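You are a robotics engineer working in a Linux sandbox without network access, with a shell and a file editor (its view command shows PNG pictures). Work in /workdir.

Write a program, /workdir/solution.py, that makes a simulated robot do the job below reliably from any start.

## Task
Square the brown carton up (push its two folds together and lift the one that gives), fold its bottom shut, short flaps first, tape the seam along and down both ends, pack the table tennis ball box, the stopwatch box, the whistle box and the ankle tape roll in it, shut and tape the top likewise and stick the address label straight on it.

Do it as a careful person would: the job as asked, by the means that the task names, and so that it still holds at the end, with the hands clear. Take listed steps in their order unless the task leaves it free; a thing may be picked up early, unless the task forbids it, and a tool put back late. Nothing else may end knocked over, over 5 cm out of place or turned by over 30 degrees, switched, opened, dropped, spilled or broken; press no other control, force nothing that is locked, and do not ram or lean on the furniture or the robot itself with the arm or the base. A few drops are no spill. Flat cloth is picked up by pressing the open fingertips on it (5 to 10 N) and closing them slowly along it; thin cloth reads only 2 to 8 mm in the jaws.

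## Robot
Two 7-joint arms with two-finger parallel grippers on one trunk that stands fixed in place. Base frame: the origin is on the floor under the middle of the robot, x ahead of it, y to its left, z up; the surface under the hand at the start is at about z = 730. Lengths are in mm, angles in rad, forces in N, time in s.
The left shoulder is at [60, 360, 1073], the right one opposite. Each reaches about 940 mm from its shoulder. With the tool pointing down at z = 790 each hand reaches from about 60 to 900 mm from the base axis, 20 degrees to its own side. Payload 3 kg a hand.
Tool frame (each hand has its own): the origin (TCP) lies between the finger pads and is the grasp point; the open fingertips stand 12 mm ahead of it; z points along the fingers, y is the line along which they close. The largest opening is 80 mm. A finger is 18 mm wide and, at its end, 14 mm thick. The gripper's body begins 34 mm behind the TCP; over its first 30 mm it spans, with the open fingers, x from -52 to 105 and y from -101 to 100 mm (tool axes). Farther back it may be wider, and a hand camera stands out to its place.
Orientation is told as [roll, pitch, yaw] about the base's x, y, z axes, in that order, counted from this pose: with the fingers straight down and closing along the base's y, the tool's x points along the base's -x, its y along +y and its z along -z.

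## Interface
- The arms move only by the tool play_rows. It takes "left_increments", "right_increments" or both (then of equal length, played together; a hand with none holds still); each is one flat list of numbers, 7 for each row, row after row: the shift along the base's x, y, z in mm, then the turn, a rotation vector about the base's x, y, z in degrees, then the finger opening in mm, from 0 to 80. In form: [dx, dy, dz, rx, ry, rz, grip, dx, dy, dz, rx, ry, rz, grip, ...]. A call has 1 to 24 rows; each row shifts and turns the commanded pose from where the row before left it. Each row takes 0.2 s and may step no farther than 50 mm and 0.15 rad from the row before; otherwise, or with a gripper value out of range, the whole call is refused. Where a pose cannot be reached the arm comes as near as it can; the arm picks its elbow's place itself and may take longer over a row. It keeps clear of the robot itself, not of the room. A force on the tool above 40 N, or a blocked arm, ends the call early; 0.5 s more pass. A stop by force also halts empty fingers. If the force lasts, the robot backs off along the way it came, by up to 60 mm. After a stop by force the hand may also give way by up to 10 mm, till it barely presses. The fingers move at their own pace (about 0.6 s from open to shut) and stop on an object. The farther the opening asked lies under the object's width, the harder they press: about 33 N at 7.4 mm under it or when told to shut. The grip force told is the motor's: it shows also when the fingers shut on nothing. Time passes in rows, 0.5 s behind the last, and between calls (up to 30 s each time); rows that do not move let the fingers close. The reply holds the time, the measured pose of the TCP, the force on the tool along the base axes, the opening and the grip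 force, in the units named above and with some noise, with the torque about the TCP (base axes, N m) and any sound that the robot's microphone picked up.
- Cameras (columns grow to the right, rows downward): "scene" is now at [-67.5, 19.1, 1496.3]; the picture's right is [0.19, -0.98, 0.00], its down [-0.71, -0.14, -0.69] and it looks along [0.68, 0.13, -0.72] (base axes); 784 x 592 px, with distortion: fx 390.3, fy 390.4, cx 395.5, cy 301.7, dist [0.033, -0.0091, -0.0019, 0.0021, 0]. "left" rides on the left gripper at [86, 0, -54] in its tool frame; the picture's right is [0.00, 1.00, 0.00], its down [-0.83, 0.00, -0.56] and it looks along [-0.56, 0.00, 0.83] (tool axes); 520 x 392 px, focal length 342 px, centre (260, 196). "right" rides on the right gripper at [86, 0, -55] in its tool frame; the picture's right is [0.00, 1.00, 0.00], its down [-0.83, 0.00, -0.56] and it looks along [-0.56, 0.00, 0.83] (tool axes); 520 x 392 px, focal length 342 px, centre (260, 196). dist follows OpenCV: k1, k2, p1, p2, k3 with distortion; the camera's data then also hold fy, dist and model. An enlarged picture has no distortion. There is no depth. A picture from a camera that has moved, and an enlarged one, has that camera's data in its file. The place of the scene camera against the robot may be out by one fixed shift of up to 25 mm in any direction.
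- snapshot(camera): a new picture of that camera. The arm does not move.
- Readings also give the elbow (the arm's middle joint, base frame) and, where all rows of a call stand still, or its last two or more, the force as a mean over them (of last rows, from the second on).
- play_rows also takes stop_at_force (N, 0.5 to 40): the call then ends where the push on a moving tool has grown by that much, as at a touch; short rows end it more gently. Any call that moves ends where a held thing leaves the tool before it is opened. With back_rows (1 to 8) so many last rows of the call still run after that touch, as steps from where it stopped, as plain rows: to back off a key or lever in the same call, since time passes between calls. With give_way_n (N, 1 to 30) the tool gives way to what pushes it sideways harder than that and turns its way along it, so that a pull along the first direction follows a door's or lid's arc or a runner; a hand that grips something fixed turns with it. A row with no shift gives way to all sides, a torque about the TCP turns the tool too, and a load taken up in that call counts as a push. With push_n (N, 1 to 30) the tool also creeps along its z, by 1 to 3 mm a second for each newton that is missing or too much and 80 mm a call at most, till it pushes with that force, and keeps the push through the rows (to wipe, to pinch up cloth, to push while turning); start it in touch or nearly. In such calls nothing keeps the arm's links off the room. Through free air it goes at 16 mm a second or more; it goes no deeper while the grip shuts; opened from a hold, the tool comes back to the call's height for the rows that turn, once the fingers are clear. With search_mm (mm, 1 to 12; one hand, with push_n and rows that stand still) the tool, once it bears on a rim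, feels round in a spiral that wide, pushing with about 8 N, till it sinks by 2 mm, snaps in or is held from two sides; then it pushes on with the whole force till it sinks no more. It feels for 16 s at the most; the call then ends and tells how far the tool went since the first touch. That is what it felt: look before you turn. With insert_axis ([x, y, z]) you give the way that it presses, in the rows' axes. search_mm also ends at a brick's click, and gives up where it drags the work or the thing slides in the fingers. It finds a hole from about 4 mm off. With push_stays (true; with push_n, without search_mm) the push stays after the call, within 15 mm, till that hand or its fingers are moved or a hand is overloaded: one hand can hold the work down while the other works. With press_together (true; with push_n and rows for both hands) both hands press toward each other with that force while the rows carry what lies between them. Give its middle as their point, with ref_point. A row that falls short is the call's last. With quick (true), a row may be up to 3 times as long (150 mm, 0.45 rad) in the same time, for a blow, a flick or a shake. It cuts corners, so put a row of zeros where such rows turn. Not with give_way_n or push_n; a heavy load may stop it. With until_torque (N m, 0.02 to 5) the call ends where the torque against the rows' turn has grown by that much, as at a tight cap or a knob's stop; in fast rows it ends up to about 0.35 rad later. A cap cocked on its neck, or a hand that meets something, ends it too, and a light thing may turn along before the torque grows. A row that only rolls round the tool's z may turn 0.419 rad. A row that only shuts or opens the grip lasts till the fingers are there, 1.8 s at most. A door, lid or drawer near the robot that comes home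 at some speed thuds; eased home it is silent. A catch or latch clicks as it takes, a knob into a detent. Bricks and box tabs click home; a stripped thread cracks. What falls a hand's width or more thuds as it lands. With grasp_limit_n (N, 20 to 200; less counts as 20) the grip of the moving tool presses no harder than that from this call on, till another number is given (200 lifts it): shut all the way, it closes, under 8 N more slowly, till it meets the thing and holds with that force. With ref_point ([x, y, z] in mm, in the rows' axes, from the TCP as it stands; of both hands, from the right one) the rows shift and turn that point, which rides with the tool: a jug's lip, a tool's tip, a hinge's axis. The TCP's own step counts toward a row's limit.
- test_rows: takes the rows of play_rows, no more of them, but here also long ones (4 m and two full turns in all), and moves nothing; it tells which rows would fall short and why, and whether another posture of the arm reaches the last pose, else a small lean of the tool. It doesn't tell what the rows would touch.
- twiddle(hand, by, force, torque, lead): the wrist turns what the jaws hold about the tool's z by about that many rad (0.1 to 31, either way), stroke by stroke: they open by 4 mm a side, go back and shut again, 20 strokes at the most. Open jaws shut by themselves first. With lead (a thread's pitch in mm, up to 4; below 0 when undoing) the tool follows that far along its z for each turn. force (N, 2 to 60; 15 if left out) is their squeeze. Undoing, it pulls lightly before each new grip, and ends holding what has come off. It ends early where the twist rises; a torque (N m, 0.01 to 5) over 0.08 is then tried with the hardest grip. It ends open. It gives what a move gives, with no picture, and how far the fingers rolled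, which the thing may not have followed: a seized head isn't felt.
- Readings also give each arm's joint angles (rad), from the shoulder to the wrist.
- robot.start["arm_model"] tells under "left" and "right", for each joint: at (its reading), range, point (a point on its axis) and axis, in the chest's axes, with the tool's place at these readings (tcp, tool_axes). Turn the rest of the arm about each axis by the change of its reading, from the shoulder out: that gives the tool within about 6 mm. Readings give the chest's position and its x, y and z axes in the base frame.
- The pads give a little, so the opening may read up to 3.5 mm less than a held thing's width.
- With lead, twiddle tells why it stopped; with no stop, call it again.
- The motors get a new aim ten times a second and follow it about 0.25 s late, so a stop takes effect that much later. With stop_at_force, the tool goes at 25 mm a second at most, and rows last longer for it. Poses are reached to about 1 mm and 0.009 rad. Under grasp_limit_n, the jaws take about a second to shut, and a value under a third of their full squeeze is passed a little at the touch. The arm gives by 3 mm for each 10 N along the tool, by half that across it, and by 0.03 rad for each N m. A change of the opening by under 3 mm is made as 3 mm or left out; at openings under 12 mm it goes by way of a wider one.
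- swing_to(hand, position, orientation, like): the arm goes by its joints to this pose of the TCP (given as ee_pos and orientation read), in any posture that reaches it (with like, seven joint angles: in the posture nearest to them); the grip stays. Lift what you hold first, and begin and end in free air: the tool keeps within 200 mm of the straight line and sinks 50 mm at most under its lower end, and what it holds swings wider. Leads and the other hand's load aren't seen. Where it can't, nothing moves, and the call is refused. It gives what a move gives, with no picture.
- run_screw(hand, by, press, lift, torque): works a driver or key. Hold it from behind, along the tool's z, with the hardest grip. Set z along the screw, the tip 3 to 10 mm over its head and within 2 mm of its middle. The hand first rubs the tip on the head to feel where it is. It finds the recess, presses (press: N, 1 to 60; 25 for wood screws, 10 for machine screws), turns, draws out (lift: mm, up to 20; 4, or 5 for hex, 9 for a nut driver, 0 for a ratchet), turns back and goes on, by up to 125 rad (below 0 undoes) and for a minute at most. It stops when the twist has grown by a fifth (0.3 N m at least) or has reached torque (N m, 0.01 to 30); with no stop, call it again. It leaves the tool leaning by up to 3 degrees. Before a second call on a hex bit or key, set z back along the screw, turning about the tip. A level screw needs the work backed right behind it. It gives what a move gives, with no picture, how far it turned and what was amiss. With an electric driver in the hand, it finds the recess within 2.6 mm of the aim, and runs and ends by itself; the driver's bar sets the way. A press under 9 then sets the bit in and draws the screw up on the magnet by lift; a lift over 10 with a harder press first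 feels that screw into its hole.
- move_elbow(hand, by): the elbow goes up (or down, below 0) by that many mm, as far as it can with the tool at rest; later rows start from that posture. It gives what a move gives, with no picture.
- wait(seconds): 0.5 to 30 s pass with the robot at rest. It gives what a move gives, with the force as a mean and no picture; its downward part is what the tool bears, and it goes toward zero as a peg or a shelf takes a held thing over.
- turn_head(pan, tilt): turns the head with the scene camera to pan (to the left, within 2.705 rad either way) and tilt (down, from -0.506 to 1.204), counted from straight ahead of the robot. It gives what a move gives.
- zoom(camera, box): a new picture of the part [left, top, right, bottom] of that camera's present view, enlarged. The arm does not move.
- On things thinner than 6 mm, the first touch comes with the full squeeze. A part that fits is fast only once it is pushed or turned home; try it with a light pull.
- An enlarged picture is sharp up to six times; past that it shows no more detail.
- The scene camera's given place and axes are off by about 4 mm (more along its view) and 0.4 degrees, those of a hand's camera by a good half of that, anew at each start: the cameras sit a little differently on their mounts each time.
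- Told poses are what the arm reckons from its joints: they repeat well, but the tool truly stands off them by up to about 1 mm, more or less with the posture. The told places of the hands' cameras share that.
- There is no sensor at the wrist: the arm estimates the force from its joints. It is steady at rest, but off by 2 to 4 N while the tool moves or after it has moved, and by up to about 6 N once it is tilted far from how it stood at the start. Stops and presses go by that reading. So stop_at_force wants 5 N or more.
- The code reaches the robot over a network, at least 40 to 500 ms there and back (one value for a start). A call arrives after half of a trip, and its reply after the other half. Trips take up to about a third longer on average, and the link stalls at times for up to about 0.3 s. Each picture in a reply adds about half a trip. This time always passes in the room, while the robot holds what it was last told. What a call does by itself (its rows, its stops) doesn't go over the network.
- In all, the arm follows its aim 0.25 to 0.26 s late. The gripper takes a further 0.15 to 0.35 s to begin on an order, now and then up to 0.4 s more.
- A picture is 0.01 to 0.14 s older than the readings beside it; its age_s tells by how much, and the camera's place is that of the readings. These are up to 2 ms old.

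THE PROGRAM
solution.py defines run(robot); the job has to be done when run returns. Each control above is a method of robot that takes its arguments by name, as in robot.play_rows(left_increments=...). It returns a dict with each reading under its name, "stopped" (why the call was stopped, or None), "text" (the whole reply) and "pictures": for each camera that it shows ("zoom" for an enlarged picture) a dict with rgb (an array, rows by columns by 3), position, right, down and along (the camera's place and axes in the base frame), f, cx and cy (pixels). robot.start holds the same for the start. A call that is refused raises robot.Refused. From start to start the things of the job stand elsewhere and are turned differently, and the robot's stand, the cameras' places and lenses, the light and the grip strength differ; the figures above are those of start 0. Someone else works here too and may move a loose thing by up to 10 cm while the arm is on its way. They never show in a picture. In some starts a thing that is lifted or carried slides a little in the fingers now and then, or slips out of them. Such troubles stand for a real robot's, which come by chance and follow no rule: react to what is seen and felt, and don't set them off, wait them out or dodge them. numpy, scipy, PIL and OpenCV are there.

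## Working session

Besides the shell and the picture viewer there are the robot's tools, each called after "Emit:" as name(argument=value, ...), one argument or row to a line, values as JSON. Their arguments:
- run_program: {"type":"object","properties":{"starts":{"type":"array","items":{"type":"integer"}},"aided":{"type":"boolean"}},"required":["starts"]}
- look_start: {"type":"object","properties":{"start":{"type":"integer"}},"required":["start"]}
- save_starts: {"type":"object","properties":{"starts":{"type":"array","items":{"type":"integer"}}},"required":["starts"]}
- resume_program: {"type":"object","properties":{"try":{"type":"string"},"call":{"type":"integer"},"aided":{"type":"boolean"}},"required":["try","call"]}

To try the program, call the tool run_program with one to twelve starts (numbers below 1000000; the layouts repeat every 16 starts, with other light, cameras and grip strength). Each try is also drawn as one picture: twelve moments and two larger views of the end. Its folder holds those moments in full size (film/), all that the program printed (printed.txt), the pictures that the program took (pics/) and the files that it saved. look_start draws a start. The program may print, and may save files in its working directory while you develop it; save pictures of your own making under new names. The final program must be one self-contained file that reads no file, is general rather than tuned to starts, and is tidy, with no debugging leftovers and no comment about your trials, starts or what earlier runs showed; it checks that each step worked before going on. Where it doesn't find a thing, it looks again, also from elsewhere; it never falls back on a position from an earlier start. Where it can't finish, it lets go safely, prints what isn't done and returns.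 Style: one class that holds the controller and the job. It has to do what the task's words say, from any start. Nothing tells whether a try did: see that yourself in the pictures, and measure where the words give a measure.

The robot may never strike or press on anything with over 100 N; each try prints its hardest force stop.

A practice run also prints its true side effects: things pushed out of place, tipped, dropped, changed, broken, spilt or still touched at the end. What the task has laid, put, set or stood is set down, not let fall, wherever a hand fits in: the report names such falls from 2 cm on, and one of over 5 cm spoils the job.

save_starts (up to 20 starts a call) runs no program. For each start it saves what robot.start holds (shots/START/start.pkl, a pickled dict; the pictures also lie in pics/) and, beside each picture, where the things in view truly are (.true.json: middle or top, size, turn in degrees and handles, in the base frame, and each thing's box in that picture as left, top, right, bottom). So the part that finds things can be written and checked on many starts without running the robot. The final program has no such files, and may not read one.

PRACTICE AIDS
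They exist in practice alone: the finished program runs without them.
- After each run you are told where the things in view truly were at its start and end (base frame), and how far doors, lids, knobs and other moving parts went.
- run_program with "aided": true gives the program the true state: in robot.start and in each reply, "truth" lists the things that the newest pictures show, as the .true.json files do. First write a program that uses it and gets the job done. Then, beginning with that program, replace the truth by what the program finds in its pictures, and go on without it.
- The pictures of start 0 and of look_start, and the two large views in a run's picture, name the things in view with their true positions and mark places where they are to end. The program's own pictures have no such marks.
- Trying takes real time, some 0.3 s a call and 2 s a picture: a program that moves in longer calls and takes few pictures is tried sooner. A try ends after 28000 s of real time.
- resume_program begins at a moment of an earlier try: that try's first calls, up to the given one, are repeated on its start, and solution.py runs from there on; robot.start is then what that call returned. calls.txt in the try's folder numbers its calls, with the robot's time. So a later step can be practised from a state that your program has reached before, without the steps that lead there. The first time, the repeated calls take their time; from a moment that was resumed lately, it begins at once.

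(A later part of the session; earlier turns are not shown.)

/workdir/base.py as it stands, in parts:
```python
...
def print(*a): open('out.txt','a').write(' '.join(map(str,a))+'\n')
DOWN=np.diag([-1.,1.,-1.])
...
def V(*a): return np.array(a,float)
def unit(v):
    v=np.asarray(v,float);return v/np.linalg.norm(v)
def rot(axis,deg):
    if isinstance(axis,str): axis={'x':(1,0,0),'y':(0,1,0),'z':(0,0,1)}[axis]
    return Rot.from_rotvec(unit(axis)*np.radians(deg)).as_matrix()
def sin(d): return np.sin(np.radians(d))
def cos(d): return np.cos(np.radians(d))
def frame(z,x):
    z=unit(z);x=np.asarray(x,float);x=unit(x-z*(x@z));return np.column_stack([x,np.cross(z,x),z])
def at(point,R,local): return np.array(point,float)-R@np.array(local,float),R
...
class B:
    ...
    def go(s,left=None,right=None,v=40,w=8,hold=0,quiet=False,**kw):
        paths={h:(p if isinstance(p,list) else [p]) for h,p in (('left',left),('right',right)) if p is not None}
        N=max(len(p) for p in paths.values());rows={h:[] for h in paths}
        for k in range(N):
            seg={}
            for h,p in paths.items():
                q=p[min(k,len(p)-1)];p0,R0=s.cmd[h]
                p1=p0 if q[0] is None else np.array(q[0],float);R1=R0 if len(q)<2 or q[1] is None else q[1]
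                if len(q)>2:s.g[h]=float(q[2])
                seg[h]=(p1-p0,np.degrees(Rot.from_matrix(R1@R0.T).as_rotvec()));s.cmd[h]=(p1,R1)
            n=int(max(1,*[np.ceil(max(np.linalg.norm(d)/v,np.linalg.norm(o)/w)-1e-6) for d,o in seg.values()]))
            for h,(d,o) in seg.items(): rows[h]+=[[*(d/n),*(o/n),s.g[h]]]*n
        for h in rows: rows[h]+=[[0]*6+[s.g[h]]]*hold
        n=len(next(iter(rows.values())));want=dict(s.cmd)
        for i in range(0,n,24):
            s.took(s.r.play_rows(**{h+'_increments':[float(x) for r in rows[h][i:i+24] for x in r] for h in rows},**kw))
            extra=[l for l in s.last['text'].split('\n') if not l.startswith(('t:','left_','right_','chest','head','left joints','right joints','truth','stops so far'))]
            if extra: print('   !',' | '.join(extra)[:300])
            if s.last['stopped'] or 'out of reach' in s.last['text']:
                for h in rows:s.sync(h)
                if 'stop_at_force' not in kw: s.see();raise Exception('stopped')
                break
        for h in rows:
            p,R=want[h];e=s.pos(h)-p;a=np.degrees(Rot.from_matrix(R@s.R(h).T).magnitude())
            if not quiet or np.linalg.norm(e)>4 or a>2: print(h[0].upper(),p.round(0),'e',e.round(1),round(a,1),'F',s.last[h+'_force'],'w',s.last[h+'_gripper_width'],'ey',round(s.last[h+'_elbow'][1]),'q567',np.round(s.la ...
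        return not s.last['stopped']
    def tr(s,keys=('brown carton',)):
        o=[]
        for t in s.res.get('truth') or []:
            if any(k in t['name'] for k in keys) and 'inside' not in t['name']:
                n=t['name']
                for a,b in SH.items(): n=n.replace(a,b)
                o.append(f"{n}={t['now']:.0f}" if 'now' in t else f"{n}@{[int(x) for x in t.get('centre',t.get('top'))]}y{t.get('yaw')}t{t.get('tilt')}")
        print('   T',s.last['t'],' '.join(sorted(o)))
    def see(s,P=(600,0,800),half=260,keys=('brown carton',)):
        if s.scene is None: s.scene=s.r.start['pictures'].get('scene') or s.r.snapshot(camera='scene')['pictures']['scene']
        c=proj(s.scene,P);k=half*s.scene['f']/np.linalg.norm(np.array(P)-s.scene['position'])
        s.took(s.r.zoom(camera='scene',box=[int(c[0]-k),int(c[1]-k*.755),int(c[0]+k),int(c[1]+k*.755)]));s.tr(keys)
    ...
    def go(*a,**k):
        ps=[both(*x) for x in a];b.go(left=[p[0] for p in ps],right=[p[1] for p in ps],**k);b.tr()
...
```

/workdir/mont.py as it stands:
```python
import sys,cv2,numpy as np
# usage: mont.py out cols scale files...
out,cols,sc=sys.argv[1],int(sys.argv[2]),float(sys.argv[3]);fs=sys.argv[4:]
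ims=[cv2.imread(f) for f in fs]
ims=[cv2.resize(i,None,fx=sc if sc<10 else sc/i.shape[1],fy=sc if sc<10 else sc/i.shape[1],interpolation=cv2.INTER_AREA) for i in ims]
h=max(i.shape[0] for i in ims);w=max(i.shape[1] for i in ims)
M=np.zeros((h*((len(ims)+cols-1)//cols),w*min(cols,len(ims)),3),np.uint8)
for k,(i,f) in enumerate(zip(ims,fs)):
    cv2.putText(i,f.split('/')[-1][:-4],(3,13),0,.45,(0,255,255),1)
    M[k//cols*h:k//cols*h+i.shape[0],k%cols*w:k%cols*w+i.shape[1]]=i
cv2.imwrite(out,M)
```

```bash
cd /workdir && cat >> base.py <<'EOF'
Z=V(0,0,1)
def flapframe(b,name,end='bottom'):
    opp={'left':'right','right':'left','front':'back','back':'front'}[name]
    t=b.T[f'brown carton {name} {end} flap'];o=b.T[f'brown carton {opp} {end} flap']
    P=V(*t['pivot']);a=V(*t['axis']);a[2]=0;a=unit(a);n=np.cross(Z,a)
    if n@(V(*o['pivot'])-P)<0:n=-n
    return P,n,np.cross(Z,n)
EOF
cat base.py > solution.py; cat >> solution.py <<'EOF'
def run(robot):
    b=B(robot);b.see()
    b.go(left=[(V(520,160,1100),),(V(500,330,1100),DOWN,0)],right=[(V(690,-200,1100),),(V(600,-200,1100),DOWN,0)]);b.see()
    for k,t in b.T.items():
        if 'flap' in k: print(t)
    P,n,a=flapframe(b,'right')
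    R=rot(n,15)@frame(-Z,a)
    def arc(f,r=80,pre=3): return at(P+n*r*sin(f)+Z*(r*cos(f)-pre)-a*15,R,[-5,0,12])
    b.go(right=[arc(0,110),arc(0,88)]);b.see(P,150)
    b.go(right=[arc(0)],v=4);b.tr()
    for f in range(10,91,10):
        b.go(right=[arc(f-5),arc(f)],v=10);b.tr(('bottom flap','right wall'))
    b.see(P,150)
    for f in range(80,20,-10):
        b.go(right=[arc(f+5),arc(f)],v=10);b.tr(('bottom flap','right wall'))
    b.go(right=(b.cmd['right'][0]+Z*60,));b.see(P,150)
EOF
```

```text
(no output)
```

Emit:
resume_program(
  try="013_start1",
  call=28,
  aided=true,
)

```text
start 1: the program ran to its end; ended at 68 s after 25 calls; force stops 0; side effects: none; picture: runs/014_start1/film.png
truly, at the start (base frame, mm): brown carton middle [658.0, 55.0, 732.0], turned -90.0 degrees; table tennis ball box middle [514.0, 314.0, 761.0], turned 95.0 degrees; brown carton inside top [613.0, 55.0, 813.0], turned -90.0 degrees; stopwatch box middle [590.0, 366.0, 755.0], turned 95.0 degrees; whistle box middle [595.0, 256.0, 754.0], turned 95.0 degrees; ankle tape roll middle [666.0, 293.0, 759.0], turned 95.0 degrees; address label middle [797.0, 295.0, 805.0], turned -90.0 degrees; gear board middle [589.0, 321.0, 735.0], turned 95.0 degrees; brown carton back bottom flap middle [567.0, -105.0, 741.0], turned to 0.0 degrees (shut 90.0, open 0.0); brown carton right bottom flap middle [571.0, -135.0, 735.0], turned to -0.0 degrees (shut 90.0, open 0.0); brown carton back wall middle [658.0, -105.0, 741.0], turned to 178.0 degrees (shut 90.0, open 0.0); brown carton front bottom flap middle [567.0, 55.0, 732.0], turned to 0.0 degrees (shut 90.0, open 0.0); brown carton left bottom flap middle [571.0, 85.0, 738.0], turned to 0.0 degrees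 (shut 90.0, open 0.0); brown carton back top flap middle [749.0, -105.0, 741.0], turned to 0.0 degrees (shut 90.0, open 0.0); brown carton left wall middle [658.0, 85.0, 738.0], turned to 2.0 degrees (shut 90.0, open 0.0); red tape gun middle [661.0, -335.0, 769.0], turned 0.0 degrees
truly, at the end (base frame, mm): brown carton middle [515.0, -28.0, 861.0], turned -90.0 degrees; table tennis ball box middle [514.0, 314.0, 761.0], turned 95.0 degrees; brown carton inside top [597.0, -27.0, 906.0], turned -90.0 degrees; stopwatch box middle [590.0, 366.0, 755.0], turned 95.0 degrees; whistle box middle [595.0, 256.0, 754.0], turned 95.0 degrees; ankle tape roll middle [666.0, 293.0, 759.0], turned 95.0 degrees; address label middle [797.0, 295.0, 805.0], turned -90.0 degrees; brown carton right bottom flap middle [598.0, -110.0, 936.0], turned to 47.6 degrees (shut 90.0, open 0.0); brown carton back bottom flap middle [680.0, -29.0, 953.0], turned to -1.5 degrees (shut 90.0, open 0.0); brown carton front bottom flap middle [515.0, -28.0, 953.0], turned to -0.5 degrees (shut 90.0, open 0.0); brown carton right wall middle [598.0, -140.0, 861.0], turned to 88.9 degrees (shut 90.0, open 0.0); brown carton left bottom flap middle [596.0, 83.0, 949.0], turned to -0.0 degrees (shut 90.0, open 0.0); brown carton back wall middle [679.0, -29.0, 861.0], turned to 91.1 degrees (shut 90.0, open 0.0); brown carton left wall middle [596.0, 83.0, 861.0], turned to 88.9 degrees (shut 90.0, open 0.0); brown carton right top flap middle [597.0, -140.0, 774.0], turned to -0.0 degrees (shut 90.0, open 0.0); brown carton back top flap middle [678.0, -29.0, 770.0], turned to 0.7 degrees (shut 90.0, open 0.0)
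truly, parts that move: brown carton back bottom flap turns from 90 (shut) to 0 (open) degrees: 0 at the start, -1.9 to 0 on the way, -1.5 at the end; brown carton right bottom flap turns from 90 (shut) to 0 (open) degrees: -0 at the start, -0 to 94.6 on the way, 47.6 at the end; brown carton back wall turns from 90 (shut) to 0 (open) degrees: 178 at the start, 45 to 178 on the way, 91.1 at the end; brown carton front bottom flap turns from 90 (shut) to 0 (open) degrees: 0 at the start, -0.5 to 0 on the way, -0.5 at the end; brown carton left bottom flap turns from 90 (shut) to 0 (open) degrees: 0 at the start, 0 to 0 on the way, -0 at the end; brown carton back top flap turns from 90 (shut) to 0 (open) degrees: 0 at the start, 0 to 0.8 on the way, 0.7 at the end; brown carton left wall turns from 90 (shut) to 0 (open) degrees: 2 at the start, 2 to 135 on the way, 88.9 at the end; brown carton left top flap turns from 90 (shut) to 0 (open) degrees: 0 at the start, 0 to 0 on the way, 0 at the end
```

```bash
cd /workdir && cut -c1-190 runs/014_start1/out.txt | grep -v "^{" ; python3 mont.py v/m.png 3 420 runs/014_start1/pics/*zoom.png
```

```text
   T 44.2 C@[523, -22, 861]y-94.0t90 bB=0 bW=85 fB=0 lB=0 lT=0 lW=95 rB=-0 rT=-0 rW=95
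L [ 500.  330. 1100.] e [0.3 0.7 0.7] 0.4 F [-0.2, -2.2, 1.5] w 0.0 ey 308 q567 [ 0.2  1.1 -0.1]
R [ 600. -200. 1100.] e [ 0.4 -0.1 -0.7] 0.3 F [1.8, -1.0, -1.4] w 0.0 ey -342 q567 [-0.   1.2  0.3]
   T 48.3 C@[523, -22, 861]y-94.0t90 bB=0 bW=85 fB=0 lB=0 lW=95 rB=-0 rT=-0 rW=95
R [ 610. -132. 1006.] e [ 0.4  0.3 -0.3] 0.3 F [0.4, -0.5, -1.2] w 0.0 ey -370 q567 [-0.2  1.3  0.6]
   T 50.1 C@[523, -22, 861]y-94.0t90 bB=0 bT=0 bW=85 fB=0 lB=0 lW=95 rB=-0 rT=-0 rW=95
R [ 610. -132.  998.] e [1.1 1.1 5.3] 0.4 F [-2.1, -0.4, 11.9] w 0.0 ey -369 q567 [-0.3  1.3  0.6]
   T 51.4 C@[524, -22, 861]y-94.0t90 bB=0 bT=1 bW=85 fB=0 lB=0 lW=95 rB=1 rT=-0 rW=95
R [ 610. -118.  997.] e [1.2 0.8 5.2] 0.6 F [-0.1, -2.9, 12.8] w 0.0 ey -365 q567 [-0.3  1.3  0.6]
   T 52.4 bB=0 fB=0 lB=0 rB=10 rW=95
R [ 610. -104.  993.] e [1.2 1.5 5. ] 0.6 F [0.8, -1.7, 12.7] w 0.0 ey -360 q567 [-0.3  1.3  0.6]
   T 53.4 bB=0 fB=0 lB=0 rB=21 rW=95
R [609. -92. 987.] e [1.1 1.2 4.2] 0.5 F [1.1, 0.6, 9.7] w 0.0 ey -356 q567 [-0.3  1.3  0.6]
   T 54.4 bB=0 fB=-0 lB=0 rB=33 rW=95
R [609. -80. 979.] e [1.  1.5 2.9] 0.4 F [0.9, 0.8, 6.4] w 0.0 ey -351 q567 [-0.3  1.3  0.6]
   T 55.5 bB=0 fB=-0 lB=0 rB=44 rW=94
R [609. -70. 969.] e [0.6 0.9 1.7] 0.3 F [1.9, 1.3, 5.6] w 0.0 ey -347 q567 [-0.3  1.3  0.7]
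   T 56.5 bB=0 fB=-0 lB=0 rB=55 rW=92
R [609. -62. 958.] e [0.9 1.8 1.7] 0.4 F [0.6, 1.3, 4.1] w 0.0 ey -346 q567 [-0.3  1.3  0.7]
   T 57.5 bB=0 fB=-0 lB=0 rB=64 rW=91
R [609. -57. 945.] e [0.4 0.6 1.3] 0.5 F [0.8, 0.1, 3.0] w 0.0 ey -344 q567 [-0.3  1.3  0.7]
   T 58.6 bB=0 fB=-0 lB=-0 rB=74 rW=90
R [609. -53. 932.] e [0.8 0.1 0.8] 0.5 F [0.5, -0.3, 3.8] w 0.0 ey -342 q567 [-0.3  1.2  0.7]
   T 59.6 bB=-1 fB=-0 lB=-0 rB=84 rW=90
R [609. -52. 918.] e [ 0.4 -0.1  0.3] 0.5 F [0.0, -0.3, 2.2] w 0.0 ey -340 q567 [-0.4  1.2  0.7]
   T 60.6 bB=-2 fB=-0 lB=-0 rB=95 rW=90
   T 60.6 C@[515, -24, 861]y-90.0t90 bB=-2 bT=1 bW=90 fB=-0 lB=-0 lW=90 rB=95 rT=-0 rW=90
R [609. -53. 932.] e [0.4 0.2 0.2] 0.3 F [0.9, 0.7, 0.2] w 0.0 ey -341 q567 [-0.3  1.2  0.7]
   T 61.9 bB=-2 fB=-0 lB=-0 rB=84 rW=90
R [609. -57. 945.] e [ 0.3 -0.4  0.3] 0.5 F [1.1, 0.6, 0.6] w 0.0 ey -343 q567 [-0.3  1.3  0.7]
   T 62.9 bB=-2 fB=-0 lB=-0 rB=75 rW=90
R [609. -62. 958.] e [ 0.   0.1 -0.7] 0.3 F [1.1, 0.8, -0.1] w 0.0 ey -345 q567 [-0.3  1.3  0.7]
   T 63.9 bB=-2 fB=-0 lB=-0 rB=66 rW=89
R [609. -70. 969.] e [ 0.4  0.4 -0.1] 0.5 F [0.5, 0.2, -1.9] w 0.0 ey -348 q567 [-0.3  1.3  0.7]
   T 65.0 bB=-2 fB=-0 lB=-0 rB=56 rW=89
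R [609. -80. 979.] e [ 0.3  0.3 -0.6] 0.3 F [1.2, -0.6, -1.7] w 0.0 ey -355 q567 [-0.3  1.3  0.7]
   T 66.0 bB=-2 fB=-0 lB=-0 rB=48 rW=89
R [609. -92. 987.] e [ 0.   0.3 -0.6] 0.4 F [1.1, 0.5, -1.9] w 0.0 ey -359 q567 [-0.3  1.3  0.6]
   T 67.0 bB=-2 fB=-0 lB=-0 rB=48 rW=89
R [ 609.  -92. 1047.] e [ 0.1 -0.1 -0.4] 0.5 F [1.7, 0.0, -1.3] w 0.0 ey -354 q567 [-0.2  1.4  0.6]
   T 68.1 C@[515, -28, 861]y-90.0t90 bB=-2 bT=1 bW=91 fB=-0 lB=-0 lW=89 rB=48 rT=-0 rW=89
```

View /workdir/v/m.png

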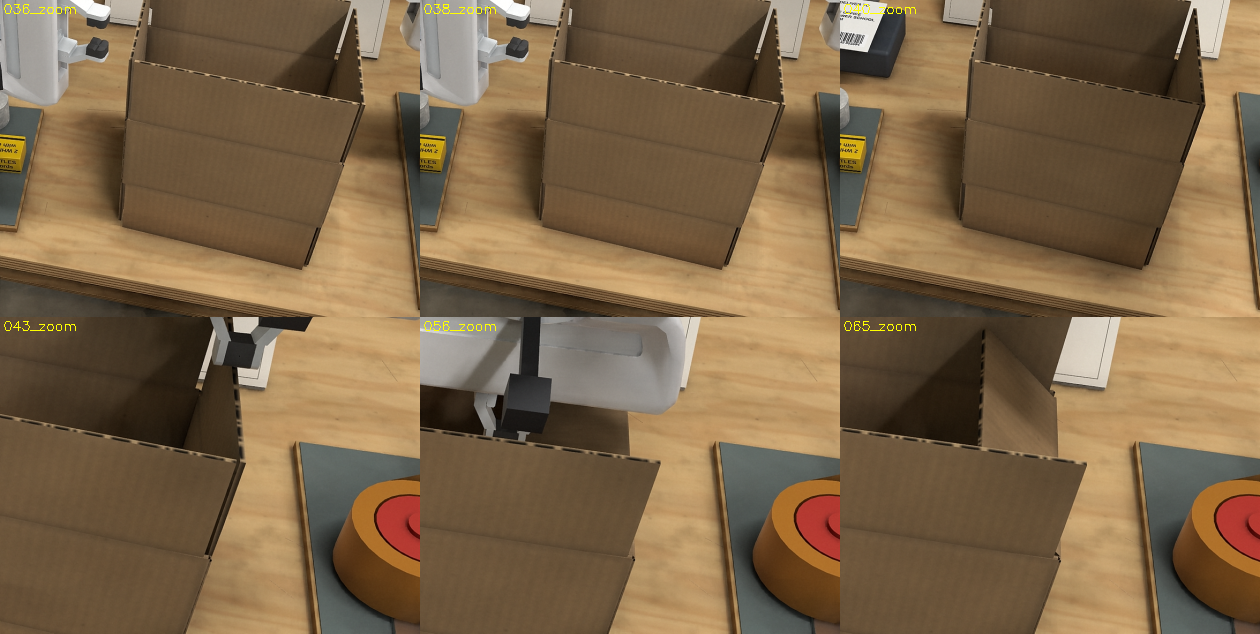

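```bash
cd /workdir && cat base.py > solution.py; cat >> solution.py <<'EOF'
def run(robot):
    b=B(robot);K=('bottom flap','right wall')
    b.go(right=[(V(600,-200,1100),),(V(550,-330,1100),DOWN,0)]);b.see()
    P,n,a=flapframe(b,'left');a=-a
    R=rot(-n,15)@frame(-Z,a)
    def arc(f,r=80,pre=3,e=0): return at(P+n*(r*sin(f)-e)+Z*(r*cos(f)-pre)-a*12,R,[-9,0,12])
    b.go(left=[arc(0,150),arc(0,88)],quiet=True)
    b.go(left=[arc(f) for f in range(0,91,5)],v=10);b.tr(K)
    b.go(left=[arc(50,70,-8,13)],v=10);b.tr(K)
    b.go(left=[arc(f,70,0,13) for f in range(50,91,5)],v=10);b.tr(K)
    for f in range(100,151,10):
        b.go(left=[arc(f-5,44,0,-13),arc(f,44,0,-13)],v=10);b.tr(K)
    b.see(P,200)
    b.go(left=[arc(90,44,-5,-13),arc(90,44,-120,-13)]);b.see(P,200)
    P,n,a=flapframe(b,'front')
    R=frame(-Z,-n)
    def arc(f,r=80,pre=3,e=0): return at(P+n*(r*sin(f)-e)+Z*(r*cos(f)-pre),R,[0,0,12])
    b.go(left=[arc(0,120),arc(0,88)],quiet=True);b.go(left=[arc(0)],v=4);b.tr()
    for f in range(10,91,10):
        b.go(left=[arc(f-5),arc(f)],v=10);b.tr(K)
    b.see()
EOF
```

```text
(no output)
```

Emit:
resume_program(
  try="014_start1",
  call=53,
  aided=true,
)

```text
start 1: the program crashed; ended at 99 s after 24 calls; force stops 1, the hardest at 51 N; side effects: parcel front bottom is still touched; picture: runs/015_start1/film.png
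truly, at the start (base frame, mm): brown carton middle [658.0, 55.0, 732.0], turned -90.0 degrees; table tennis ball box middle [514.0, 314.0, 761.0], turned 95.0 degrees; brown carton inside top [613.0, 55.0, 813.0], turned -90.0 degrees; stopwatch box middle [590.0, 366.0, 755.0], turned 95.0 degrees; whistle box middle [595.0, 256.0, 754.0], turned 95.0 degrees; ankle tape roll middle [666.0, 293.0, 759.0], turned 95.0 degrees; address label middle [797.0, 295.0, 805.0], turned -90.0 degrees; gear board middle [589.0, 321.0, 735.0], turned 95.0 degrees; brown carton back bottom flap middle [567.0, -105.0, 741.0], turned to 0.0 degrees (shut 90.0, open 0.0); brown carton right bottom flap middle [571.0, -135.0, 735.0], turned to -0.0 degrees (shut 90.0, open 0.0); brown carton back wall middle [658.0, -105.0, 741.0], turned to 178.0 degrees (shut 90.0, open 0.0); brown carton front bottom flap middle [567.0, 55.0, 732.0], turned to 0.0 degrees (shut 90.0, open 0.0); brown carton left bottom flap middle [571.0, 85.0, 738.0], turned to 0.0 degrees (shut 90.0, open 0.0); brown carton back top flap middle [749.0, -105.0, 741.0], turned to 0.0 degrees (shut 90.0, open 0.0); brown carton left wall middle [658.0, 85.0, 738.0], turned to 2.0 degrees (shut 90.0, open 0.0); red tape gun middle [661.0, -335.0, 769.0], turned 0.0 degrees
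truly, at the end (base frame, mm): brown carton middle [564.0, 2.0, 861.0], turned -89.0 degrees; table tennis ball box middle [514.0, 314.0, 761.0], turned 95.0 degrees; stopwatch box middle [590.0, 366.0, 755.0], turned 95.0 degrees; whistle box middle [595.0, 256.0, 754.0], turned 95.0 degrees; ankle tape roll middle [666.0, 293.0, 759.0], turned 95.0 degrees; address label middle [797.0, 295.0, 805.0], turned -90.0 degrees; brown carton front bottom flap middle [564.0, 2.0, 952.0], turned to 0.9 degrees (shut 90.0, open 0.0); brown carton right bottom flap middle [648.0, -81.0, 935.0], turned to 47.5 degrees (shut 90.0, open 0.0); brown carton left bottom flap middle [643.0, 75.0, 923.0], turned to 68.0 degrees (shut 90.0, open 0.0); brown carton back bottom flap middle [728.0, 0.0, 952.0], turned to -1.4 degrees (shut 90.0, open 0.0); brown carton left wall middle [644.0, 113.0, 861.0], turned to 88.4 degrees (shut 90.0, open 0.0); brown carton right wall middle [647.0, -111.0, 861.0], turned to 88.4 degrees (shut 90.0, open 0.0); brown carton back wall middle [727.0, 0.0, 861.0], turned to 91.6 degrees (shut 90.0, open 0.0); brown carton front top flap middle [559.0, 2.0, 770.0], turned to -7.2 degrees (shut 90.0, open 0.0); brown carton right top flap middle [647.0, -110.0, 774.0], turned to 0.8 degrees (shut 90.0, open 0.0); brown carton left top flap middle [644.0, 113.0, 774.0], turned to -0.6 degrees (shut 90.0, open 0.0)
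truly, parts that move: brown carton back bottom flap turns from 90 (shut) to 0 (open) degrees: 0 at the start, -1.9 to 0 on the way, -1.4 at the end; brown carton right bottom flap turns from 90 (shut) to 0 (open) degrees: -0 at the start, -0 to 94.6 on the way, 47.5 at the end; brown carton back wall turns from 90 (shut) to 0 (open) degrees: 178 at the start, 84.8 to 178 on the way, 91.6 at the end; brown carton front bottom flap turns from 90 (shut) to 0 (open) degrees: 0 at the start, -1.6 to 4.6 on the way, 0.9 at the end; brown carton left bottom flap turns from 90 (shut) to 0 (open) degrees: 0 at the start, 0 to 124.4 on the way, 68 at the end; brown carton back top flap turns from 90 (shut) to 0 (open) degrees: 0 at the start, 0 to 1.1 on the way, 0.9 at the end; brown carton left wall turns from 90 (shut) to 0 (open) degrees: 2 at the start, 2 to 95.2 on the way, 88.4 at the end; brown carton right wall turns from 90 (shut) to 0 (open) degrees: 95.2 at the start, 88.3 to 95.2 on the way, 88.4 at the end
Traceback (most recent call last):
  File "solution.py", line 161, in run
    b.go(left=[arc(f-5),arc(f)],v=10);b.tr(K)
    ~~~~^^^^^^^^^^^^^^^^^^^^^^^^^^^^^
  File "solution.py", line 65, in go
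    if 'stop_at_force' not in kw: s.see();raise Exception('stopped')
                                          ^^^^^^^^^^^^^^^^^^^^^^^^^^
Exception: stopped
```

```bash
cd /workdir && cut -c1-150 runs/015_start1/out.txt | sed 's/ w 0.0 ey.*//' ; python3 mont.py v/m.png 2 500 runs/015_start1/pics/*zoom.png
```

```text
R [ 550. -330. 1100.] e [-0.1  0.   0.5] 0.4 F [1.7, 0.4, -1.5]
   T 70.6 C@[515, -28, 861]y-90.0t90 bB=-2 fB=-0 lB=-0 lW=89 rB=48 rT=-0 rW=89
L [602.   3. 919.] e [0.2 0.3 2. ] 0.3 F [0.1, -1.1, 6.1]
   T 77.9 bB=-2 fB=-0 lB=92 rB=60 rW=89
L [602.  42. 975.] e [-0.4  0.2 -0.4] 0.2 F [-0.2, -3.5, -0.4]
   T 79.9 bB=-2 fB=-0 lB=51 rB=48 rW=88
L [602.  26. 922.] e [0.5 0.5 0.7] 0.2 F [1.4, 0.1, 7.1]
   T 82.3 bB=-2 fB=-0 lB=91 rB=58 rW=88
L [602.  27. 914.] e [ 0.5 -0.   1.1] 0.2 F [1.6, -1.3, 5.5]
   T 83.3 bB=-2 fB=-0 lB=97 rB=64 rW=88
L [602.  29. 907.] e [ 0.7 -0.7  2. ] 0.4 F [1.4, -5.5, 5.3]
   T 84.3 bB=-2 fB=-0 lB=103 rB=69 rW=88
L [602.  32. 900.] e [ 0.5 -1.5  1.8] 0.4 F [0.7, -5.0, 6.0]
   T 85.4 bB=-2 fB=-1 lB=109 rB=74 rW=88
L [602.  36. 894.] e [ 0.3 -0.4  1.3] 0.3 F [0.4, -3.1, 5.4]
   T 86.4 bB=-2 fB=-1 lB=116 rB=80 rW=89
L [602.  42. 888.] e [ 0.4 -1.3  2. ] 0.2 F [-2.6, -4.7, 6.6]
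   T 87.4 bB=-2 fB=-2 lB=120 rB=83 rW=89
L [602.  48. 884.] e [-0.2 -1.1  2. ] 0.2 F [-2.7, -4.7, 5.6]
   T 88.5 bB=-2 fB=-2 lB=124 rB=86 rW=89
   T 88.5 C@[515, 3, 861]y-89.0t90 bB=-2 bT=1 bW=91 fB=-2 fT=1 lB=124 lT=-0 lW=89 rB=86 rW=89
L [ 602.   26. 1042.] e [-0.3  0.1  0.6] 0.2 F [-1.0, -0.8, -1.4]
   T 90.3 C@[515, 3, 861]y-89.0t90 bB=-1 bT=1 bW=92 fB=-2 fT=1 lB=68 lT=-0 lW=88 rB=48 rW=88
L [ 515.    3. 1001.] e [0.6 0.1 4.2] 0.2 F [1.2, -1.4, 8.6]
   T 93.7 C@[515, 3, 861]y-89.0t90 bB=-1 bW=92 fB=-1 fT=1 lB=68 lT=-0 lW=88 rB=48 rT=0 rW=88
L [ 529.    3. 1000.] e [-0.1 -1.3  5. ] 0.4 F [-3.1, -0.4, 9.7]
   T 94.8 bB=-1 fB=4 lB=68 rB=48 rW=89
L [542.   4. 996.] e [-1.  -1.3  7.7] 0.2 F [-5.7, -0.9, 14.8]
   T 95.8 bB=-1 fB=4 lB=68 rB=48 rW=89
L [555.   4. 990.] e [-1.4 -1.6 11. ] 0.3 F [-7.6, 1.8, 21.9]
   T 96.8 bB=-1 fB=4 lB=68 rB=48 rW=89
L [566.   5. 982.] e [-3.  -3.9 18.3] 0.4 F [-15.8, 2.0, 36.5]
   T 97.8 bB=-1 fB=5 lB=68 rB=48 rW=89
   ! stopped in row 2 (left hand): the force on the tool passed its limit at 51 N (the readings are from after the stop); the commanded pose is now th
   T 98.8 C@[564, 2, 861]y-89.0t90 bB=-1 bW=92 fB=1 fT=-7 lB=68 lW=88 rB=48 rT=1 rW=88
```

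View /workdir/v/m.png

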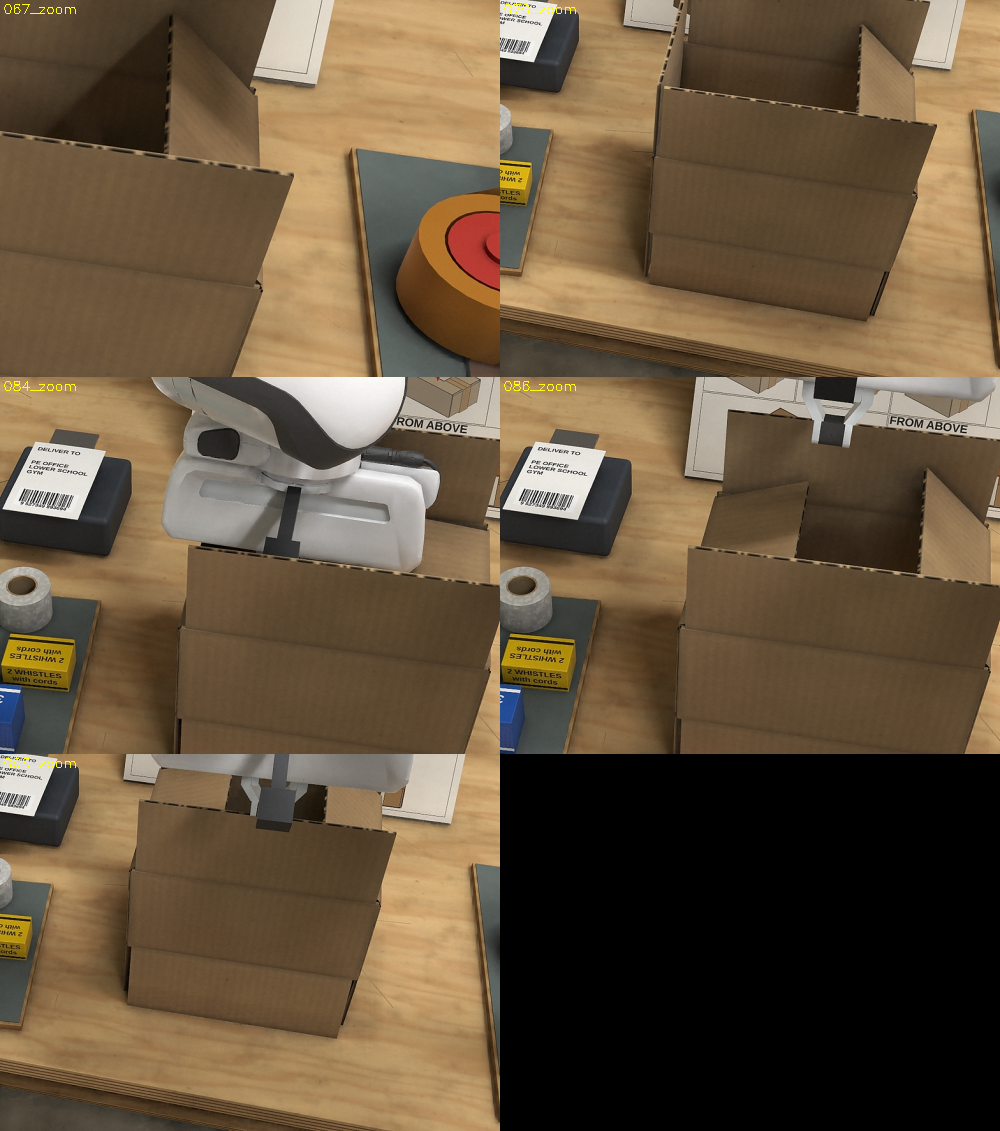

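```bash
cd /workdir
cat >> base.py <<'EOF'
def centre(b,end='bottom'):
    b.see();P,n,a=flapframe(b,'left',end);Q,_,_=flapframe(b,'right',end)
    u=unit(P-Q)*np.sign((P-Q)[1]);return (P+Q)/2,np.column_stack([np.cross(u,Z),u,Z])
EOF
sed -i "s/'w',s.last\[h+'_gripper_width'\],'ey',round(s.last\[h+'_elbow'\]\[1\]),'q567',np.round(s.last\[h+'_joint angles'\]\[4:\],1))/'w',s.last[h+'_gripper_width'],*(('ey',round(s.last[h+'_elbow'][1]),np.round(s.last[h+'_joint angles'],1)) if v>20 else ()))/" base.py
cat base.py > solution.py; cat >> solution.py <<'EOF'
def run(robot):
    b=B(robot);b.see();K=('bottom flap','right wall')
    b.go(left=[(V(520,160,1100),),(V(550,150,1100),DOWN,0)],right=[(V(690,-200,1100),),(V(450,-330,1100),DOWN,0)])
    for k in (-1,1):
        c,M=centre(b);R=M@rot('y',15)@DOWN
        def arc(f,r=80,pre=3,e=0): return at(c+M@V(12,k*(110-r*sin(f)-e),r*cos(f)-pre),R,[-9,0,12])
        b.go(left=[arc(0,150),arc(0,88)],quiet=True)
        b.go(left=[arc(f,pre=3-f/20) for f in range(0,91,5)],v=10);b.see()
        for f in range(100,131,10):
            b.go(left=[arc(f-5,67,-1.5,13),arc(f,67,-1.5,13)],v=10);b.see()
        b.go(left=[arc(f,67,-1.5,13) for f in (120,110,100)]+[arc(90,85,-20),arc(90,100,-120)],v=20)
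    c,M=centre(b);R=M@rot('y',20)@DOWN
    b.go(left=[(*at(c+M@V(15,0,90),R,[-9,0,12]),80)],hold=2)
    b.go(left=[at(c+M@V(15,0,0),R,[-9,0,12])],v=10);b.see()
    RR=M@frame([1,0.3,-.6],[0,0,1])
    b.go(right=[at(c+M@V(-130,-80,100),frame([1,.3,-1],[0,-1,0]),[0,0,12])]);b.see()
EOF
```

```text
(no output)
```

Emit:
resume_program(
  try="013_start1",
  call=28,
  aided=true,
)

```text
start 1: the program ran to its end; ended at 86 s after 35 calls; force stops 0; side effects: parcel left bottom is still touched; parcel back bottom is still touched; parcel right bottom is still touched; picture: runs/016_start1/film.png
truly, at the start (base frame, mm): brown carton middle [658.0, 55.0, 732.0], turned -90.0 degrees; table tennis ball box middle [514.0, 314.0, 761.0], turned 95.0 degrees; brown carton inside top [613.0, 55.0, 813.0], turned -90.0 degrees; stopwatch box middle [590.0, 366.0, 755.0], turned 95.0 degrees; whistle box middle [595.0, 256.0, 754.0], turned 95.0 degrees; ankle tape roll middle [666.0, 293.0, 759.0], turned 95.0 degrees; address label middle [797.0, 295.0, 805.0], turned -90.0 degrees; gear board middle [589.0, 321.0, 735.0], turned 95.0 degrees; brown carton back bottom flap middle [567.0, -105.0, 741.0], turned to 0.0 degrees (shut 90.0, open 0.0); brown carton right bottom flap middle [571.0, -135.0, 735.0], turned to -0.0 degrees (shut 90.0, open 0.0); brown carton back wall middle [658.0, -105.0, 741.0], turned to 178.0 degrees (shut 90.0, open 0.0); brown carton front bottom flap middle [567.0, 55.0, 732.0], turned to 0.0 degrees (shut 90.0, open 0.0); brown carton left bottom flap middle [571.0, 85.0, 738.0], turned to 0.0 degrees (shut 90.0, open 0.0); brown carton back top flap middle [749.0, -105.0, 741.0], turned to 0.0 degrees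 (shut 90.0, open 0.0); brown carton left wall middle [658.0, 85.0, 738.0], turned to 2.0 degrees (shut 90.0, open 0.0); red tape gun middle [661.0, -335.0, 769.0], turned 0.0 degrees
truly, at the end (base frame, mm): brown carton middle [527.0, -13.0, 861.0], turned -92.0 degrees; table tennis ball box middle [514.0, 314.0, 761.0], turned 95.0 degrees; stopwatch box middle [590.0, 366.0, 755.0], turned 95.0 degrees; whistle box middle [595.0, 256.0, 754.0], turned 95.0 degrees; ankle tape roll middle [666.0, 293.0, 759.0], turned 95.0 degrees; address label middle [797.0, 295.0, 805.0], turned -90.0 degrees; brown carton left bottom flap middle [611.0, 53.0, 908.0], turned to 90.9 degrees (shut 90.0, open 0.0); brown carton right bottom flap middle [606.0, -90.0, 908.0], turned to 90.9 degrees (shut 90.0, open 0.0); brown carton back bottom flap middle [693.0, -24.0, 953.0], turned to -3.8 degrees (shut 90.0, open 0.0); brown carton back wall middle [690.0, -24.0, 861.0], turned to 91.3 degrees (shut 90.0, open 0.0); brown carton front bottom flap middle [526.0, -13.0, 953.0], turned to -1.4 degrees (shut 90.0, open 0.0); brown carton left wall middle [613.0, 93.0, 861.0], turned to 88.7 degrees (shut 90.0, open 0.0); brown carton right wall middle [604.0, -130.0, 861.0], turned to 88.7 degrees (shut 90.0, open 0.0); brown carton back top flap middle [689.0, -24.0, 770.0], turned to 2.0 degrees (shut 90.0, open 0.0); brown carton front top flap middle [527.0, -13.0, 770.0], turned to 0.4 degrees (shut 90.0, open 0.0); brown carton left top flap middle [613.0, 93.0, 774.0], turned to 0.0 degrees (shut 90.0, open 0.0)
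truly, parts that move: brown carton back bottom flap turns from 90 (shut) to 0 (open) degrees: 0 at the start, -3.8 to 0 on the way, -3.8 at the end; brown carton right bottom flap turns from 90 (shut) to 0 (open) degrees: -0 at the start, -0 to 126.2 on the way, 90.9 at the end; brown carton back wall turns from 90 (shut) to 0 (open) degrees: 178 at the start, 84.8 to 178 on the way, 91.3 at the end; brown carton front bottom flap turns from 90 (shut) to 0 (open) degrees: 0 at the start, -2.1 to 0 on the way, -1.4 at the end; brown carton left bottom flap turns from 90 (shut) to 0 (open) degrees: 0 at the start, 0 to 126.2 on the way, 90.9 at the end; brown carton back top flap turns from 90 (shut) to 0 (open) degrees: 0 at the start, 0 to 2.2 on the way, 2 at the end; brown carton left wall turns from 90 (shut) to 0 (open) degrees: 2 at the start, 2 to 95.2 on the way, 88.7 at the end; brown carton right wall turns from 90 (shut) to 0 (open) degrees: 95.2 at the start, 88.7 to 95.2 on the way, 88.7 at the end
```

```bash
cd /workdir && cat > o.sh <<'EOF'
#!/bin/bash
# usage: o.sh [n last zooms] [cols] [width]
d=$(ls -d runs/* | tail -1); echo $d $(tail -1 $d/calls.txt); cut -c1-170 $d/out.txt
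python3 mont.py v/m.png ${2:-2} ${3:-500} $(ls $d/pics/*zoom.png | tail -${1:-4})
EOF
chmod +x o.sh; ./o.sh 2
```

```text
runs/016_start1 63 86.2 s zoom
   T 44.2 C@[523, -22, 861]y-94.0t90 bB=0 bT=0 bW=85 fB=0 fT=0 lB=0 lT=0 lW=95 rB=-0 rT=-0 rW=95
L [ 550.  150. 1100.] e [0.2 0.2 0.4] 0.2 F [-0.8, -1.4, 1.8] w 0.0 ey 324 [-0.2 -0.1  0.6  2.1  0.1  1.1  0.4]
R [ 450. -330. 1100.] e [ 0.   0.1 -0.4] 0.3 F [1.7, -0.7, -1.2] w 0.0 ey -159 [-1.  -0.8  0.9  2.5  0.6  1.4 -0.5]
   T 48.3 C@[523, -22, 861]y-94.0t90 bB=0 bT=0 bW=85 fB=0 fT=0 lB=0 lT=0 lW=95 rB=-0 rW=95
L [610. -51. 923.] e [0.4 1.  0.5] 0.3 F [0.5, -0.1, 6.7] w 0.0
   T 56.2 C@[524, -18, 861]y-93.0t90 bB=0 bT=2 bW=90 fB=0 fT=-1 lB=-0 lW=90 rB=90 rT=-0 rW=90
L [610. -52. 912.] e [0.1 0.3 0. ] 0.2 F [-1.7, -1.3, 4.3] w 0.0
   T 57.4 C@[523, -18, 861]y-93.0t90 bB=0 bT=1 bW=90 fB=0 fT=0 lB=-0 lW=90 rB=100 rT=-0 rW=90
L [609. -55. 901.] e [0.2 0.2 0.7] 0.2 F [-0.3, 0.6, 5.9] w 0.0
   T 58.6 C@[523, -19, 861]y-93.0t90 bB=0 bT=1 bW=90 fB=-0 fT=0 lB=-0 lW=90 rB=108 rT=-0 rW=90
L [609. -60. 890.] e [0.3 0.5 0.6] 0.2 F [0.9, -0.6, 4.6] w 0.0
   T 59.9 C@[523, -19, 861]y-93.0t90 bB=0 bT=1 bW=91 fB=-1 fT=0 lB=-0 lW=89 rB=118 rT=-0 rW=89
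L [608. -67. 880.] e [0.5 0.  1.3] 0.3 F [1.8, 1.5, 3.6] w 0.0
   T 61.1 C@[522, -21, 861]y-93.0t90 bB=-1 bT=1 bW=91 fB=-1 fT=1 lB=-0 lW=89 rB=126 rT=-0 rW=89
L [ 611.  -31. 1042.] e [0.5 0.6 0.2] 0.3 F [-2.3, -1.8, 1.7] w 0.0
   T 64.2 C@[522, -19, 861]y-93.0t90 bB=-1 bT=0 bW=91 fB=-1 fT=1 lB=-0 lW=89 rB=67 rT=-0 rW=89
L [611.   5. 923.] e [0.4 0.4 1.3] 0.2 F [-0.4, -4.1, 5.3] w 0.0
   T 70.5 C@[524, -18, 861]y-93.0t90 bB=-1 bT=2 bW=91 fB=-1 fT=-0 lB=89 lT=0 lW=89 rB=66 rW=89
L [611.   6. 912.] e [-0.1  0.6  1.2] 0.2 F [-0.7, -5.0, 6.0] w 0.0
   T 71.7 C@[524, -17, 861]y-93.0t90 bB=-1 bT=2 bW=91 fB=-1 fT=0 lB=99 lT=0 lW=89 rB=66 rW=89
L [612.   9. 901.] e [0.  0.2 1. ] 0.2 F [0.6, -4.5, 6.3] w 0.0
   T 73.0 C@[524, -17, 861]y-93.0t90 bB=-1 bT=2 bW=91 fB=-1 fT=0 lB=108 lT=0 lW=89 rB=75 rW=89
L [612.  14. 890.] e [0.2 0.3 1.3] 0.0 F [-1.9, -4.4, 6.6] w 0.0
   T 74.2 C@[524, -16, 861]y-93.0t90 bB=-1 bT=1 bW=91 fB=-2 fT=0 lB=117 lT=0 lW=89 rB=82 rW=89
L [612.  21. 880.] e [0.6 0.9 1.1] 0.1 F [-2.1, -2.4, 8.7] w 0.0
   T 75.4 C@[524, -15, 861]y-92.0t90 bB=-1 bT=2 bW=91 fB=-2 fT=0 lB=126 lT=0 lW=89 rB=89 rW=89
L [ 610.  -15. 1042.] e [0.8 0.9 0.4] 0.1 F [-1.7, -3.3, 0.8] w 0.0
   T 78.6 C@[524, -15, 861]y-92.0t90 bB=-1 bT=1 bW=91 fB=-2 fT=0 lB=66 lT=0 lW=89 rB=67 rW=89
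L [ 616.  -19. 1012.] e [0.6 0.4 0.7] 0.3 F [-0.8, -1.3, 1.1] w 80.1 ey 254 [ 0.3  0.7  0.4  1.2 -0.   1.6  0.6]
L [616. -19. 922.] e [0.8 0.7 1.1] 0.6 F [0.0, -1.9, 5.3] w 79.8
   T 82.4 C@[526, -13, 862]y-92.0t90 bB=-4 bT=2 bW=91 fB=-1 fT=0 lB=91 lT=0 lW=89 rB=91 rW=89
R [ 464.  -96. 1016.] e [ 0.3 -0.3  0.2] 0.2 F [2.1, 0.8, -1.5] w 0.0 ey -280 [-0.2 -0.2  1.1  2.7  1.1 -0.3 -1.8]
   T 86.0 C@[527, -13, 861]y-92.0t90 bB=-4 bT=2 bW=91 fB=-1 fT=0 lB=91 lT=0 lW=89 rB=91 rW=89
```

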